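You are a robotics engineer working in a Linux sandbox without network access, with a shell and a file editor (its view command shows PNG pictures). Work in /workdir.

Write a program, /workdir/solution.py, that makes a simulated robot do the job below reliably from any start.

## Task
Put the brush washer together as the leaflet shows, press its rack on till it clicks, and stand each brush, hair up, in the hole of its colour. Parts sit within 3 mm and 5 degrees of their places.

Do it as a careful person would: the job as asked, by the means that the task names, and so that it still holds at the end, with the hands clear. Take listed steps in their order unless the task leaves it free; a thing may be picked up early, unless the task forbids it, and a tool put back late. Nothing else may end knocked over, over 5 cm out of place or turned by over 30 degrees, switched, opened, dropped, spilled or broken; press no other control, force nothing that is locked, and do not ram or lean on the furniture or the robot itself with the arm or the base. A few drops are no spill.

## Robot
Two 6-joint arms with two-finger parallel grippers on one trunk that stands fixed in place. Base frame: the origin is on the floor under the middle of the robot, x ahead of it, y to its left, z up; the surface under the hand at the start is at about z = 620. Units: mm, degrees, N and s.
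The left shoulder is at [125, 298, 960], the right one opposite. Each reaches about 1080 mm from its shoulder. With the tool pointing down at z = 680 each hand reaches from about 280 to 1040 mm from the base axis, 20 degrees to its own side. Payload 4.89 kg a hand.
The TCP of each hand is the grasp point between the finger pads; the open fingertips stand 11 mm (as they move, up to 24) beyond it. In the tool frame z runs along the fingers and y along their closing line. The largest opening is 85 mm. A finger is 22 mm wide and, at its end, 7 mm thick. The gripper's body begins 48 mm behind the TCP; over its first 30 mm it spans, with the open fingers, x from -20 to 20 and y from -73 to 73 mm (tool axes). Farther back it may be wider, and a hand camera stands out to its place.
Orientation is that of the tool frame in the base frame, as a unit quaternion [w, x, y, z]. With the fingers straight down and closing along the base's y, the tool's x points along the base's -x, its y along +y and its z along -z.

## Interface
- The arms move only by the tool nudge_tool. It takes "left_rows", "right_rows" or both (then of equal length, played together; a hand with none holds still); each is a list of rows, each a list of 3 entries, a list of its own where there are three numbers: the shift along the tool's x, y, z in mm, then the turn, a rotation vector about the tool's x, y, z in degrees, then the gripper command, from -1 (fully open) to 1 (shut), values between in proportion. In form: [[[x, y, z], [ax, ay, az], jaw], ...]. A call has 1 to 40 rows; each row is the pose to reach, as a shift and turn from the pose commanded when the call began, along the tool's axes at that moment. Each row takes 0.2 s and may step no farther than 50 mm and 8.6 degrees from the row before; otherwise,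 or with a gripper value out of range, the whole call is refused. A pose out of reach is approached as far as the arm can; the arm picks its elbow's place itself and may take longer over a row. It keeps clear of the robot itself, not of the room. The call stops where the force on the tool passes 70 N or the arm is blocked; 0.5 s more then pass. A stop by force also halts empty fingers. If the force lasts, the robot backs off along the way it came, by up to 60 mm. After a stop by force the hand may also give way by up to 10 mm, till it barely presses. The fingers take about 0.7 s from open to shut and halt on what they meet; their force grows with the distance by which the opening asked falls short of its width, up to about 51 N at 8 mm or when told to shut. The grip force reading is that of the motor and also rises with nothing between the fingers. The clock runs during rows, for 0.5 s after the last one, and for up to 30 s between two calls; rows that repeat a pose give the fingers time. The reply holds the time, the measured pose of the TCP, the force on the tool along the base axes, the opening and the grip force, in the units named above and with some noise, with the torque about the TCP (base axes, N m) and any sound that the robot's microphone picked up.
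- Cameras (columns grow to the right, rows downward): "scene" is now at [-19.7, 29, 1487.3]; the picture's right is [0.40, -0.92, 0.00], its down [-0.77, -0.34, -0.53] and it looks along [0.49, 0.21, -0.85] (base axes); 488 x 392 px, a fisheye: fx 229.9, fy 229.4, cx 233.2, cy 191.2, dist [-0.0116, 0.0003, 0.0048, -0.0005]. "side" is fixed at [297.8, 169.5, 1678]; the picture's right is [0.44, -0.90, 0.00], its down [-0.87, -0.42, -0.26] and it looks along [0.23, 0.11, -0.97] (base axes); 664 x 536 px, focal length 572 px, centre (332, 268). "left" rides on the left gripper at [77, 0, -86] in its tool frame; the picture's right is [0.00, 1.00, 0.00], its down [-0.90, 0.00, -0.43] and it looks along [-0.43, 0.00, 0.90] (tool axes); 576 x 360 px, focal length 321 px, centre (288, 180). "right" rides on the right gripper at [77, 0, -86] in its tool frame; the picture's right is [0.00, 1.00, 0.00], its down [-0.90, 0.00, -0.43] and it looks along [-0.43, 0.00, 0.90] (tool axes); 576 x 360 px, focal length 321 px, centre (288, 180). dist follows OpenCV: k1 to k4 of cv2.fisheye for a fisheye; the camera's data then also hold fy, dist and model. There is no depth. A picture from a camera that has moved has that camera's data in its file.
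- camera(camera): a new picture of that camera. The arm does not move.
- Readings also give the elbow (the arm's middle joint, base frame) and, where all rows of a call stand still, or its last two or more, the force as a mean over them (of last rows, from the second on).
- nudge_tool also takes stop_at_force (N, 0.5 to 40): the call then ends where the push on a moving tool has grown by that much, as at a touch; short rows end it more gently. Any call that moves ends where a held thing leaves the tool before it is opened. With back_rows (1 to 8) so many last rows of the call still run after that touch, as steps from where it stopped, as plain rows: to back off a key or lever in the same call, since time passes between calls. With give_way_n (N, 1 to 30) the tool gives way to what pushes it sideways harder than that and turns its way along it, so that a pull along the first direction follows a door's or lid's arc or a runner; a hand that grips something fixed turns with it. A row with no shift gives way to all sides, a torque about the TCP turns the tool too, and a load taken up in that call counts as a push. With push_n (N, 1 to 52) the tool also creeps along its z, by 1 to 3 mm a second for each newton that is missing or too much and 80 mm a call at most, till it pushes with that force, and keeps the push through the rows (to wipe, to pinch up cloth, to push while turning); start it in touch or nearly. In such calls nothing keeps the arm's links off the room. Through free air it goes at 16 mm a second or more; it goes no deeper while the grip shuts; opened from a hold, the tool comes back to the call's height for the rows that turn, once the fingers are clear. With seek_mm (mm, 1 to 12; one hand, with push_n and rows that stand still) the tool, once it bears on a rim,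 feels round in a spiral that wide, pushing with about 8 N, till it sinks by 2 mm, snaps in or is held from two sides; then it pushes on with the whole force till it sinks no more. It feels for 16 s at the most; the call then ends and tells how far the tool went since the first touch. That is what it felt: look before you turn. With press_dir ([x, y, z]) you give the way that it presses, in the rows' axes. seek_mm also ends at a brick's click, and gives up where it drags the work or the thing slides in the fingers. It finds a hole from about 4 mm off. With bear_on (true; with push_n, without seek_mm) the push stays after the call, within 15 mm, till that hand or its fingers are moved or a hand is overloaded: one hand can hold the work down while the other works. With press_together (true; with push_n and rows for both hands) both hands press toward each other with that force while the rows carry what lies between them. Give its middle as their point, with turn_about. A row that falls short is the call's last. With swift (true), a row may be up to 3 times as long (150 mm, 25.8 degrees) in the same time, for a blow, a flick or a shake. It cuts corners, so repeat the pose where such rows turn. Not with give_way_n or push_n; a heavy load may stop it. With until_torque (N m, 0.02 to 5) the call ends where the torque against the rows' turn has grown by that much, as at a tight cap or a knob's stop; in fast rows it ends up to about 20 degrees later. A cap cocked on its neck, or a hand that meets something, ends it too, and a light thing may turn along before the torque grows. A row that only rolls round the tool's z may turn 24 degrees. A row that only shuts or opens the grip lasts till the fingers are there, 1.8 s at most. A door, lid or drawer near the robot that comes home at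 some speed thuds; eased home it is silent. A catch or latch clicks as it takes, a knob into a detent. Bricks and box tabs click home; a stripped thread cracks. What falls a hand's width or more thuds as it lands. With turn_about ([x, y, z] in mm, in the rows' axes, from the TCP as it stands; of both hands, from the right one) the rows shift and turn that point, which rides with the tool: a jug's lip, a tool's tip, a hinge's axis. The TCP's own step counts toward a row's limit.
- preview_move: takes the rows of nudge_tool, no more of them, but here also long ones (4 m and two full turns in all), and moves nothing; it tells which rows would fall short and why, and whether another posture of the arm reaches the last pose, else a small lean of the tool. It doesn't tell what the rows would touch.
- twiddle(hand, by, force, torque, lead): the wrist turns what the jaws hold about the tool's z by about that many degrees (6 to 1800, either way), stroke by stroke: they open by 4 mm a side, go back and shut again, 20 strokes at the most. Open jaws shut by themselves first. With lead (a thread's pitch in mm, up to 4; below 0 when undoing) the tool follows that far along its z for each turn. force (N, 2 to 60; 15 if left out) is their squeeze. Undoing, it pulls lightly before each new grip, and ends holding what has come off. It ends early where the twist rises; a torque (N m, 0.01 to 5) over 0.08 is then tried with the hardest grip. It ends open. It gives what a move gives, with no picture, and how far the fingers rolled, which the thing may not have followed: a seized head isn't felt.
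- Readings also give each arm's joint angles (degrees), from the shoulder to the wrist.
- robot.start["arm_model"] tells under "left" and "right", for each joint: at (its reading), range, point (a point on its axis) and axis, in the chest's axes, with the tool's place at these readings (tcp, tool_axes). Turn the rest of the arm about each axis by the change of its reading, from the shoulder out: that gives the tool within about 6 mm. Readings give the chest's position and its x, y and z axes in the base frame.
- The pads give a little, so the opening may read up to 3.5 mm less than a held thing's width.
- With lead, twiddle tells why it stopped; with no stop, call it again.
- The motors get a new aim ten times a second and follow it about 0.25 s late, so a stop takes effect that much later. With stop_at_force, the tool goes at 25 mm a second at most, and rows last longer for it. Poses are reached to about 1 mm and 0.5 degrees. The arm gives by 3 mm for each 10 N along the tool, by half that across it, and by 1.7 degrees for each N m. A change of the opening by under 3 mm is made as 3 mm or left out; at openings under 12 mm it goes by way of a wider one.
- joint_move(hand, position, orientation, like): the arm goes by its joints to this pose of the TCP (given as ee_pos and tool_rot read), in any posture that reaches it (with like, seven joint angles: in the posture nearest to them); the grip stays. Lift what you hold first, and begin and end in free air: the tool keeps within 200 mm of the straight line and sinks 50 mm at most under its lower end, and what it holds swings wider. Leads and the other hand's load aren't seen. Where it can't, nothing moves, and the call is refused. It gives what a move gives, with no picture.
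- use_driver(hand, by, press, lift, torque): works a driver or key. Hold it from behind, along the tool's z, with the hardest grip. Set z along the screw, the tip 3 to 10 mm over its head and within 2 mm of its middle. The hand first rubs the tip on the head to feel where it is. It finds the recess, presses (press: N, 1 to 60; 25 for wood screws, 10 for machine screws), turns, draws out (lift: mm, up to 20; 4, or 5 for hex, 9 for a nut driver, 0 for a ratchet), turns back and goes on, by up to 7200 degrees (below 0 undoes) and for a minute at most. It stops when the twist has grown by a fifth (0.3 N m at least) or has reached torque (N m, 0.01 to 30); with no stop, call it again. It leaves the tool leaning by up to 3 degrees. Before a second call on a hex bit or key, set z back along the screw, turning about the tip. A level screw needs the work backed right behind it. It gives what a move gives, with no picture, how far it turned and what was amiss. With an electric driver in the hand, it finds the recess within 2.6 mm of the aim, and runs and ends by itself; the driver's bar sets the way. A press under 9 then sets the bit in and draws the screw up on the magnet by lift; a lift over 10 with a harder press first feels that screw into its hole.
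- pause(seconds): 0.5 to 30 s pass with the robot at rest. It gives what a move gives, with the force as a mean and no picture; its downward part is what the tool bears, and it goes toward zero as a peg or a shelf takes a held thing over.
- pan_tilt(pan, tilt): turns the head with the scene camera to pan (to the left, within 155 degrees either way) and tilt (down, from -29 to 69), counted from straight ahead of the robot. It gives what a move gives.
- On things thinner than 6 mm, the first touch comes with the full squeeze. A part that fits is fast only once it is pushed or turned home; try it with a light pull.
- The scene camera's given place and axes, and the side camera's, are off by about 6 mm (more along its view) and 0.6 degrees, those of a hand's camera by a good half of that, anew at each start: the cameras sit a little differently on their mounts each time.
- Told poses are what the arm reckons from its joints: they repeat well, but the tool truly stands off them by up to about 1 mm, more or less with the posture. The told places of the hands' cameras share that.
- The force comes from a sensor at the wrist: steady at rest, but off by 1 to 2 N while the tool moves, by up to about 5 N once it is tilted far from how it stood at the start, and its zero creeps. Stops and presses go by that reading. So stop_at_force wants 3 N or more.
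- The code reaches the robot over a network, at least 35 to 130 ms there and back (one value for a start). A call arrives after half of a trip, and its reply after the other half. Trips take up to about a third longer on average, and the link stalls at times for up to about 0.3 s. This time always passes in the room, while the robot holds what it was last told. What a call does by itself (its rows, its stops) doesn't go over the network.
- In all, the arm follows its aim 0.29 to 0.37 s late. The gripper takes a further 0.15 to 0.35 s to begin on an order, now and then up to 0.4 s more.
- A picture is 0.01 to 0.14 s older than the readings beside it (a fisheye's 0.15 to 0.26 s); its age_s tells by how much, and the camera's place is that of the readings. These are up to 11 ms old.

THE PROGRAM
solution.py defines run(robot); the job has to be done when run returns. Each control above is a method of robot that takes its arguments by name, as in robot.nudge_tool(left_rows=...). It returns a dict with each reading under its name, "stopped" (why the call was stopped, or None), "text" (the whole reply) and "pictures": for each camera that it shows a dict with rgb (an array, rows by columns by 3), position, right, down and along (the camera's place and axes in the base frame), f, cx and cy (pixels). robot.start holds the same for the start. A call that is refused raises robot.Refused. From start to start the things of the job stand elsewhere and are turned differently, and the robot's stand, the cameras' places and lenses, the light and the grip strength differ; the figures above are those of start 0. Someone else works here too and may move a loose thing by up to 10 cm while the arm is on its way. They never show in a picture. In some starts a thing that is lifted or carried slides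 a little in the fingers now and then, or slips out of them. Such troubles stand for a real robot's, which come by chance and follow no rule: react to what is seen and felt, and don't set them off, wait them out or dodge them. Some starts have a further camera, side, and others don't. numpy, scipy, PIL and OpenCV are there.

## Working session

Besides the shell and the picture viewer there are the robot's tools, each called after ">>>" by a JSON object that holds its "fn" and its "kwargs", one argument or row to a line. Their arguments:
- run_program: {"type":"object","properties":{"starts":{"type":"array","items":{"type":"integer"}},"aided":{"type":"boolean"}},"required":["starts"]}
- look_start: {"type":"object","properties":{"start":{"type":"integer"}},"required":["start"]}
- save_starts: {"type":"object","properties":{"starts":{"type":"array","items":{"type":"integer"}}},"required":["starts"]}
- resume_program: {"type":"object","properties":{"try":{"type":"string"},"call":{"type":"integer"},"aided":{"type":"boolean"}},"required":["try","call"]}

Start 0 reads:
clock: 0.0
left_ee_pos: [515.7, 509.4, 927.0]
left_tool_rot: [-0.001, 0.0, 1.0, 0.0]
left_wrist_force: [0.0, 0.0, 0.0]
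left_moment: [0.0, 0.0, 0.0]
left_width: 85.2
left_grip_force: 0.1
left_joint angles: [-27.9, 2.3, 0.0, 121.0, 123.3, 90.0, -27.9]
left_elbow: [79.1, 421.9, 1385.1]
right_ee_pos: [560.1, -6.3, 916.1]
right_tool_rot: [0.0, 0.002, 1.0, 0.0]
right_wrist_force: [0.0, 0.0, 0.0]
right_moment: [0.0, 0.0, 0.0]
right_width: 85.2
right_grip_force: 0.0
right_joint angles: [27.7, 26.4, 0.0, 91.4, 117.7, 90.0, 27.9]
right_elbow: [224.1, -325.8, 1340.9]
chest position: [0.1, 0.1, 959.9]
chest axes: [[1.0, -0.0004, 0.0], [0.0004, 1.0, 0.0], [0.0, 0.0, 1.0]]
head pan, tilt: [23.6, 57.7]
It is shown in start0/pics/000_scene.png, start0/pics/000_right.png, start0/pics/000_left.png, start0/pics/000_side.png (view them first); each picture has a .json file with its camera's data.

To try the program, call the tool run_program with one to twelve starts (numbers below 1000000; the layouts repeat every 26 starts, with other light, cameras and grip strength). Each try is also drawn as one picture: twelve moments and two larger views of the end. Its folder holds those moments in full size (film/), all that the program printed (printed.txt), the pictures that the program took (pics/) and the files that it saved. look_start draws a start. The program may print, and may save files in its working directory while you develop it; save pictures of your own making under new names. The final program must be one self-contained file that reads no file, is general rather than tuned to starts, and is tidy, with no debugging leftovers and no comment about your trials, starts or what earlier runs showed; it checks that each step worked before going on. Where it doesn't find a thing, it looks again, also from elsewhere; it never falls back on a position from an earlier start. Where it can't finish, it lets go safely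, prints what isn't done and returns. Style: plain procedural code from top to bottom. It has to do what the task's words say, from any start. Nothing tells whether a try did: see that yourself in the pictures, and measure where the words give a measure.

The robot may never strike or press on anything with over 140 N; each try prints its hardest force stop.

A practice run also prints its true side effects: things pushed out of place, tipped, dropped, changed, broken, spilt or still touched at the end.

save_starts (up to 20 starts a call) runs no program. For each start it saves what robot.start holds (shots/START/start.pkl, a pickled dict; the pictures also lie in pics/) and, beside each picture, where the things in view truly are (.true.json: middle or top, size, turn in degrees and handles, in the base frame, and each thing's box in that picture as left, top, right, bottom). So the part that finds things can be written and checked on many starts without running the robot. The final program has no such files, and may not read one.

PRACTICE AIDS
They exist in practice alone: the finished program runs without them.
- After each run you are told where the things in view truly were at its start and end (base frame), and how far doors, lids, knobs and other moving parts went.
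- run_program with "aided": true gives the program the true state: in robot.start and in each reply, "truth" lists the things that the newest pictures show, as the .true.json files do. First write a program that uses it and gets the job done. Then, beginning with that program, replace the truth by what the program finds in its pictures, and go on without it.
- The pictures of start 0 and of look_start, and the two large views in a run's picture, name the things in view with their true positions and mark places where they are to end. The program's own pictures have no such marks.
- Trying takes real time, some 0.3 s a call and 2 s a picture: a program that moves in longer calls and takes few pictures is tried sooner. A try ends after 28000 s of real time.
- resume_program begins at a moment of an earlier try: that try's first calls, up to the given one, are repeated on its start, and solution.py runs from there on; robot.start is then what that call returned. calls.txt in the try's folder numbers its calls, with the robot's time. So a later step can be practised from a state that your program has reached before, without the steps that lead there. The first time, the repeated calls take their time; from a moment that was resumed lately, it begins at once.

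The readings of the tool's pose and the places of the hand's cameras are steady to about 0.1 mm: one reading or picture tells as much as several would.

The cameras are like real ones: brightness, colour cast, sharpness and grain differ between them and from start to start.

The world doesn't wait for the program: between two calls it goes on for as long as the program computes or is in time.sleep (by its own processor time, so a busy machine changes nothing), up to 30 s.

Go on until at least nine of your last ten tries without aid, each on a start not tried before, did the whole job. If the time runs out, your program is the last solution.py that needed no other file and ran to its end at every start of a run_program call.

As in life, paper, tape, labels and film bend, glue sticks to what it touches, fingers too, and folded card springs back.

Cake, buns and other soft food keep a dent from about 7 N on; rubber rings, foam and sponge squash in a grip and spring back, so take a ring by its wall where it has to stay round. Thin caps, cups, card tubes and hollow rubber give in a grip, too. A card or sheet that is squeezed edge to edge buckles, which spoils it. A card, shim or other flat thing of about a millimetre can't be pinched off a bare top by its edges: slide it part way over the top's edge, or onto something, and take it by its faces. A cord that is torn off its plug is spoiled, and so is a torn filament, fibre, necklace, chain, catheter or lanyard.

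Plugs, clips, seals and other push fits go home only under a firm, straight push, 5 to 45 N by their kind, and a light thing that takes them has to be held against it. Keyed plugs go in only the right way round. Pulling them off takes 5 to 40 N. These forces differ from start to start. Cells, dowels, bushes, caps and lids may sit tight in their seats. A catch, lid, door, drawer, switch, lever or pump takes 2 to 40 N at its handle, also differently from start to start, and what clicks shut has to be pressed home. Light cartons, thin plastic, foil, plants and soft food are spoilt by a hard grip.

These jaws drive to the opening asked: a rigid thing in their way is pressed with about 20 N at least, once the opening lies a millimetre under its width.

```bash
cd /workdir; ls -laR . | head -50; cat start0/pics/*.json; nproc; free -g; python3 -c "import cv2, scipy, numpy; print(cv2.__version__, scipy.__version__, numpy.__version__)"; pip list 2>/dev/null
```

```text
.:
total 16
drwxr-xr-x  4 agent agent 4096 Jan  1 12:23 .
drwxr-xr-x 22 root  root  4096 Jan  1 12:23 ..
drwxr-xr-x  2 agent agent 4096 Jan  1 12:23 pics
drwxr-xr-x  3 agent agent 4096 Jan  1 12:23 start0

./pics:
total 8
drwxr-xr-x 2 agent agent 4096 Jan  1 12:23 .
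drwxr-xr-x 4 agent agent 4096 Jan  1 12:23 ..

./start0:
total 12
drwxr-xr-x 3 agent agent 4096 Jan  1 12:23 .
drwxr-xr-x 4 agent agent 4096 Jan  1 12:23 ..
drwxr-xr-x 2 agent agent 4096 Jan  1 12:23 pics

./start0/pics:
total 1348
drwxr-xr-x 2 agent agent   4096 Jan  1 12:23 .
drwxr-xr-x 3 agent agent   4096 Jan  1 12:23 ..
-rw-r--r-- 1 agent agent    194 Jan  1  1970 000_left.json
-rw-r--r-- 1 agent agent 266992 Jan  1  1970 000_left.png
-rw-r--r-- 1 agent agent    192 Jan  1  1970 000_right.json
-rw-r--r-- 1 agent agent 255312 Jan  1  1970 000_right.png
-rw-r--r-- 1 agent agent    272 Jan  1  1970 000_scene.json
-rw-r--r-- 1 agent agent 298394 Jan  1  1970 000_scene.png
-rw-r--r-- 1 agent agent    194 Jan  1  1970 000_side.json
-rw-r--r-- 1 agent agent 524563 Jan  1  1970 000_side.png
{"position": [439.6, 508.8, 1013.3], "right": [-0.0001, 1.0, 0.0019], "down": [0.9032, -0.0008, 0.4293], "along": [0.4293, 0.0018, -0.9032], "f": 321.3, "cx": 288.0, "cy": 180.0, "age_s": 0.036}{"position": [484.3, -5.0, 1001.4], "right": [0.0027, 1.0, 0.0016], "down": [0.9029, -0.0031, 0.4297], "along": [0.4298, 0.0003, -0.9029], "f": 321.3, "cx": 288.0, "cy": 180.0, "age_s": 0.037}{"position": [-19.7, 29.0, 1487.3], "right": [0.4007, -0.9162, 0.0], "down": [-0.7747, -0.3388, -0.5338], "along": [0.4891, 0.2139, -0.8456], "f": 229.9, "cx": 233.2, "cy": 191.2, "fy": 229.4, "dist": [-0.0116, 0.0003, 0.0048, -0.0005], "model": "fisheye", "age_s": 0.179}{"position": [297.8, 169.5, 1678.0], "right": [0.439, -0.8985, 0.0], "down": [-0.8679, -0.4241, -0.2587], "along": [0.2324, 0.1136, -0.966], "f": 571.7, "cx": 332.0, "cy": 268.0, "age_s": 0.023}2
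               total        used        free      shared  buff/cache   available
Mem:               3           0           3           0           0           3
Swap:              0           0           0
4.12.0 1.16.1 2.3.5
```

View /workdir/start0/pics/000_scene.png

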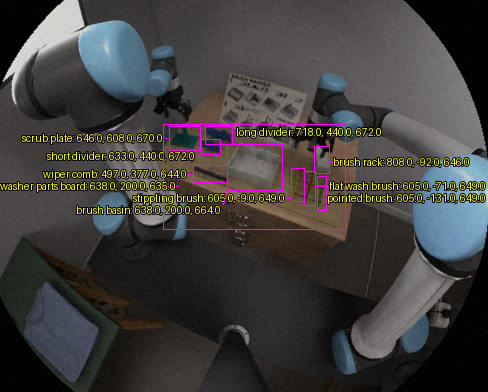

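View /workdir/start0/pics/000_right.png

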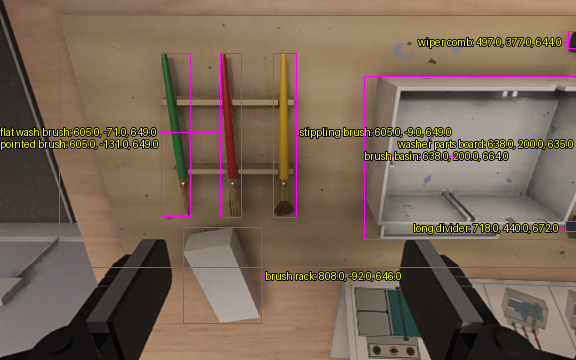

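View /workdir/start0/pics/000_left.png

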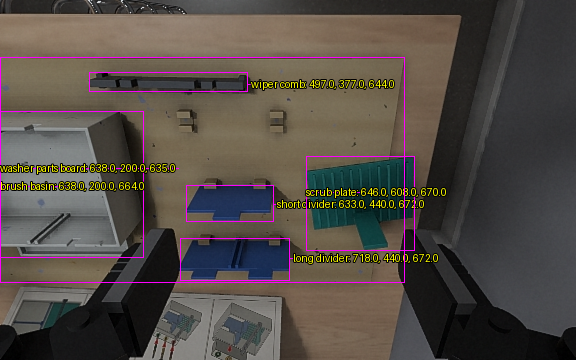

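View /workdir/start0/pics/000_side.png

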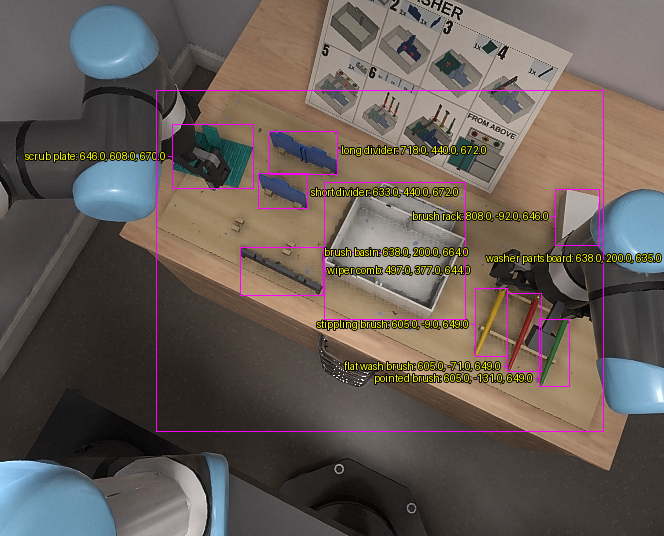

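>>> {"fn": "save_starts", "kwargs": {
  "starts": [0,1,2,3,4,5,6,7,8,9,10,11,12]
}}

```text
shots/0: start.pkl, pics/000_scene.true.json, pics/000_right.true.json, pics/000_left.true.json, pics/000_side.true.json
shots/1: start.pkl, pics/000_scene.true.json, pics/000_right.true.json, pics/000_left.true.json, pics/000_side.true.json
shots/2: start.pkl, pics/000_scene.true.json, pics/000_right.true.json, pics/000_left.true.json, pics/000_side.true.json
shots/3: start.pkl, pics/000_scene.true.json, pics/000_right.true.json, pics/000_left.true.json, pics/000_side.true.json
shots/4: start.pkl, pics/000_scene.true.json, pics/000_right.true.json, pics/000_left.true.json, pics/000_side.true.json
shots/5: start.pkl, pics/000_scene.true.json, pics/000_right.true.json, pics/000_left.true.json, pics/000_side.true.json
shots/6: start.pkl, pics/000_scene.true.json, pics/000_right.true.json, pics/000_left.true.json, pics/000_side.true.json
shots/7: start.pkl, pics/000_scene.true.json, pics/000_right.true.json, pics/000_left.true.json, pics/000_side.true.json
shots/8: start.pkl, pics/000_scene.true.json, pics/000_right.true.json, pics/000_left.true.json, pics/000_side.true.json
shots/9: start.pkl, pics/000_scene.true.json, pics/000_right.true.json, pics/000_left.true.json, pics/000_side.true.json
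shots/10: start.pkl, pics/000_scene.true.json, pics/000_right.true.json, pics/000_left.true.json, pics/000_side.true.json
shots/11: start.pkl, pics/000_scene.true.json, pics/000_right.true.json, pics/000_left.true.json, pics/000_side.true.json
shots/12: start.pkl, pics/000_scene.true.json, pics/000_right.true.json, pics/000_left.true.json, pics/000_side.true.json
```

>>> {"fn": "look_start", "kwargs": {
  "start": 1
}}

```text
clock: 0.0
left_ee_pos: [731.9, 257.7, 927.9]
left_tool_rot: [0.0, 0.001, 1.0, 0.0]
left_wrist_force: [0.0, 0.0, 0.0]
left_moment: [0.0, 0.0, 0.0]
left_width: 85.2
left_grip_force: 0.1
left_joint angles: [-155.2, -84.0, 0.0, 19.0, -65.0, 90.0, -155.3]
left_elbow: [447.1, 249.0, 1003.9]
right_ee_pos: [656.0, -229.3, 978.0]
right_tool_rot: [0.0, 0.0, 1.0, 0.0]
right_wrist_force: [0.0, 0.0, 0.0]
right_moment: [0.0, 0.0, 0.0]
right_width: 85.2
right_grip_force: 0.2
right_joint angles: [5.4, 19.9, 0.0, 90.9, 110.9, 90.0, 5.4]
right_elbow: [203.1, -400.2, 1360.0]
chest position: [-0.1, 0.0, 959.9]
chest axes: [[1.0, -0.0004, 0.0], [0.0004, 1.0, 0.0], [0.0, 0.0, 1.0]]
head pan, tilt: [-19.3, 44.1]
pictures: runs/002_start1/pics/000_scene.png, runs/002_start1/pics/000_right.png, runs/002_start1/pics/000_left.png, runs/002_start1/pics/000_side.png
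```

```bash
cd /workdir; cat shots/0/pics/000_side.true.json; echo; python3 -c "
import pickle
d=pickle.load(open('shots/0/start.pkl','rb'))
for k,v in d.items():
    if k=='pictures':
        for c,p in v.items(): print(c,{a:(b if a!='rgb' else b.shape) for a,b in p.items()})
    else: print(k,repr(v))
"
```

```text
{"time_s": 0.0, "things": [{"name": "long divider", "centre": [718.0, 440.0, 672.0], "size": [9.0, 141.0, 81.0], "yaw": 180.0, "tilt": 3, "foot_top_z": [632.0, 713.0], "box": [269, 131, 337, 174]}, {"name": "short divider", "centre": [633.0, 440.0, 672.0], "size": [98.0, 4.0, 81.0], "yaw": -90.0, "tilt": 0, "foot_top_z": [632.0, 713.0], "box": [258, 173, 307, 208]}, {"name": "scrub plate", "centre": [646.0, 608.0, 670.0], "size": [92.0, 139.0, 82.0], "yaw": -171.0, "tilt": 0, "foot_top_z": [629.0, 711.0], "box": [172, 124, 253, 188]}, {"name": "wiper comb", "centre": [497.0, 377.0, 644.0], "size": [16.0, 166.0, 30.0], "yaw": 179.0, "tilt": 0, "foot_top_z": [629.0, 659.0], "box": [240, 247, 323, 295]}, {"name": "flat wash brush", "centre": [605.0, -71.0, 649.0], "size": [14.0, 11.0, 195.0], "yaw": -90.0, "tilt": 90, "foot_top_z": [642.0, 656.0], "box": [507, 293, 541, 371]}, {"name": "stippling brush", "centre": [605.0, -9.0, 649.0], "size": [31.0, 11.0, 195.0], "yaw": -90.0, "tilt": 90, "foot_top_z": [640.0, 657.0], "box": [475, 288, 507, 356]}, {"name": "pointed brush", "centre": [605.0, -131.0, 649.0], "size": [11.0, 11.0, 195.0], "yaw": -90.0, "tilt": 90, "foot_top_z": [642.0, 655.0], "box": [539, 319, 569, 386]}, {"name": "brush rack", "centre": [808.0, -92.0, 646.0], "size": [150.0, 34.0, 62.0], "yaw": 12.0, "tilt": 91, "foot_top_z": [620.0, 671.0], "box": [555, 189, 599, 245]}, {"name": "brush basin", "centre": [638.0, 200.0, 664.0], "size": [210.0,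 210.0, 70.0], "yaw": -90.0, "tilt": 0, "foot_top_z": [629.0, 699.0], "box": [324, 182, 465, 319]}, {"name": "washer parts board", "centre": [638.0, 200.0, 635.0], "size": [880.0, 330.0, 30.0], "yaw": -90.0, "tilt": 0, "foot_top_z": [620.0, 650.0], "box": [156, 90, 603, 431]}]}
stopped None
text 'clock: 0.0\nleft_ee_pos: [515.7, 509.4, 927.0]\nleft_tool_rot: [-0.001, 0.0, 1.0, 0.0]\nleft_wrist_force: [0.0, 0.0, 0.0]\nleft_moment: [0.0, 0.0, 0.0]\nleft_width: 85.2\nleft_grip_force: 0.1\nleft_joint angles: [-27.9, 2.3, 0.0, 121.0, 123.3, 90.0, -27.9]\nleft_elbow: [79.1, 421.9, 1385.1]\nright_ee_pos: [560.1, -6.3, 916.1]\nright_tool_rot: [0.0, 0.002, 1.0, 0.0]\nright_wrist_force: [0.0, 0.0, 0.0]\nright_moment: [0.0, 0.0, 0.0]\nright_width: 85.2\nright_grip_force: 0.0\nright_joint angles: [27.7, 26.4, 0.0, 91.4, 117.7, 90.0, 27.9]\nright_elbow: [224.1, -325.8, 1340.9]\nchest position: [0.1, 0.1, 959.9]\nchest axes: [[1.0, -0.0004, 0.0], [0.0004, 1.0, 0.0], [0.0, 0.0, 1.0]]\nhead pan, tilt: [23.6, 57.7]'
clock 0.0
left_ee_pos [515.7, 509.4, 927.0]
left_tool_rot [-0.001, 0.0, 1.0, 0.0]
left_wrist_force [0.0, 0.0, 0.0]
left_moment [0.0, 0.0, 0.0]
left_width 85.2
left_grip_force 0.1
left_joint angles [-27.9, 2.3, 0.0, 121.0, 123.3, 90.0, -27.9]
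left_elbow [79.1, 421.9, 1385.1]
right_ee_pos [560.1, -6.3, 916.1]
right_tool_rot [0.0, 0.002, 1.0, 0.0]
right_wrist_force [0.0, 0.0, 0.0]
right_moment [0.0, 0.0, 0.0]
right_width 85.2
right_grip_force 0.0
right_joint angles [27.7, 26.4, 0.0, 91.4, 117.7, 90.0, 27.9]
right_elbow [224.1, -325.8, 1340.9]
chest position [0.1, 0.1, 959.9]
chest axes [[1.0, -0.0004, 0.0], [0.0004, 1.0, 0.0], [0.0, 0.0, 1.0]]
head pan, tilt [23.6, 57.7]
scene {'position': array([ -19.7,   29. , 1487.3]), 'right': array([ 0.4007, -0.9162,  0.    ]), 'down': array([-0.7747, -0.3388, -0.5338]), 'along': array([ 0.4891,  0.2139, -0.8456]), 'f': 229.9, 'cx': 233.2, 'cy': 191.2, 'fy': 229.4, 'dist': array([-0.0116,  0.0003,  0.0048, -0.0005]), 'model': 'fisheye', 'age_s': 0.179, 'rgb': (392, 488, 3)}
right {'position': array([ 484.3,   -5. , 1001.4]), 'right': array([0.0027, 1.    , 0.0016]), 'down': array([ 0.9029, -0.0031,  0.4297]), 'along': array([ 4.298e-01,  3.000e-04, -9.029e-01]), 'f': 321.3, 'cx': 288.0, 'cy': 180.0, 'age_s': 0.037, 'rgb': (360, 576, 3)}
left {'position': array([ 439.6,  508.8, 1013.3]), 'right': array([-1.0e-04,  1.0e+00,  1.9e-03]), 'down': array([ 9.032e-01, -8.000e-04,  4.293e-01]), 'along': array([ 0.4293,  0.0018, -0.9032]), 'f': 321.3, 'cx': 288.0, 'cy': 180.0, 'age_s': 0.036, 'rgb': (360, 576, 3)}
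side {'position': array([ 297.8,  169.5, 1678. ]), 'right': array([ 0.439 , -0.8985,  0.    ]), 'down': array([-0.8679, -0.4241, -0.2587]), 'along': array([ 0.2324,  0.1136, -0.966 ]), 'f': 571.7, 'cx': 332.0, 'cy': 268.0, 'age_s': 0.023, 'rgb': (536, 664, 3)}
arm_model {'left': {'at': [-27.9, 2.33, 0.0, 121.01, 123.3, 90.03, -27.91], 'range': [[-170.0, 170.0], [-95.0, 112.0], [0.0, 0.0], [2.0, 164.0], [-66.0, 273.0], [-170.0, 170.0], [-175.0, 175.0]], 'point': [[60.0, 420.0, 0.0], [124.6, 298.0, 0.0], [124.6, 298.0, 0.0], [78.5, 421.9, 424.6], [368.0, 575.1, 209.2], [427.4, 462.9, 209.2], [515.7, 509.7, 109.1]], 'axis': [[0.0, 0.0, -1.0], [-0.4679, 0.8838, 0.0], [0.0, 0.0, 0.0], [-0.4679, 0.8838, 0.0], [0.4679, -0.8838, 0.0], [0.8838, 0.4679, -0.0007], [0.0009, -0.0002, 1.0]], 'slides': [False, False, False, False, False, False, False], 'tcp': [515.6, 509.7, -32.9], 'tool_axes': [[-1.0, 0.0002, 0.0009], [0.0002, 1.0, 0.0002], [-0.0009, 0.0002, -1.0]]}, 'right': {'at': [27.71, 26.36, 0.0, 91.41, 117.74, 90.0, 27.85], 'range': [[-170.0, 170.0], [-95.0, 112.0], [0.0, 0.0], [2.0, 164.0], [-66.0, 273.0], [-170.0, 170.0], [-175.0, 175.0]], 'point': [[60.0, -420.0, 0.0], [-4.2, -297.8, 0.0], [-4.2, -297.8, 0.0], [223.8, -326.1, 380.8], [530.9, -164.8, 198.1], [471.8, -52.4, 198.1], [560.3, -5.9, 98.1]], 'axis': [[0.0, 0.0, 1.0], [-0.4649, 0.8854, 0.0], [0.0, 0.0, 0.0], [-0.4649, 0.8854, 0.0], [0.4649, -0.8854, 0.0], [-0.8854, -0.4649, 0.0006], [-0.0005, -0.0003, -1.0]], 'slides': [False, False, False, False, False, False, False], 'tcp': [560.3, -6.0, -44.0], 'tool_axes': [[-1.0, 0.0025, 0.0005], [0.0025, 1.0, -0.0003], [-0.0005, -0.0003, -1.0]]}}
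```

>>> {"fn": "save_starts", "kwargs": {
  "starts": [13,14,15,16,17,18,19,20,21,22,23,24,25]
}}

```text
shots/13: start.pkl, pics/000_scene.true.json, pics/000_right.true.json, pics/000_left.true.json, pics/000_side.true.json
shots/14: start.pkl, pics/000_scene.true.json, pics/000_right.true.json, pics/000_left.true.json, pics/000_side.true.json
shots/15: start.pkl, pics/000_scene.true.json, pics/000_right.true.json, pics/000_left.true.json, pics/000_side.true.json
shots/16: start.pkl, pics/000_scene.true.json, pics/000_right.true.json, pics/000_left.true.json, pics/000_side.true.json
shots/17: start.pkl, pics/000_scene.true.json, pics/000_right.true.json, pics/000_left.true.json, pics/000_side.true.json
shots/18: start.pkl, pics/000_scene.true.json, pics/000_right.true.json, pics/000_left.true.json, pics/000_side.true.json
shots/19: start.pkl, pics/000_scene.true.json, pics/000_right.true.json, pics/000_left.true.json, pics/000_side.true.json
shots/20: start.pkl, pics/000_scene.true.json, pics/000_right.true.json, pics/000_left.true.json, pics/000_side.true.json
shots/21: start.pkl, pics/000_scene.true.json, pics/000_right.true.json, pics/000_left.true.json, pics/000_side.true.json
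shots/22: start.pkl, pics/000_scene.true.json, pics/000_right.true.json, pics/000_left.true.json, pics/000_side.true.json
shots/23: start.pkl, pics/000_scene.true.json, pics/000_right.true.json, pics/000_left.true.json, pics/000_side.true.json
shots/24: start.pkl, pics/000_scene.true.json, pics/000_right.true.json, pics/000_left.true.json, pics/000_side.true.json
shots/25: start.pkl, pics/000_scene.true.json, pics/000_right.true.json, pics/000_left.true.json, pics/000_side.true.json
```

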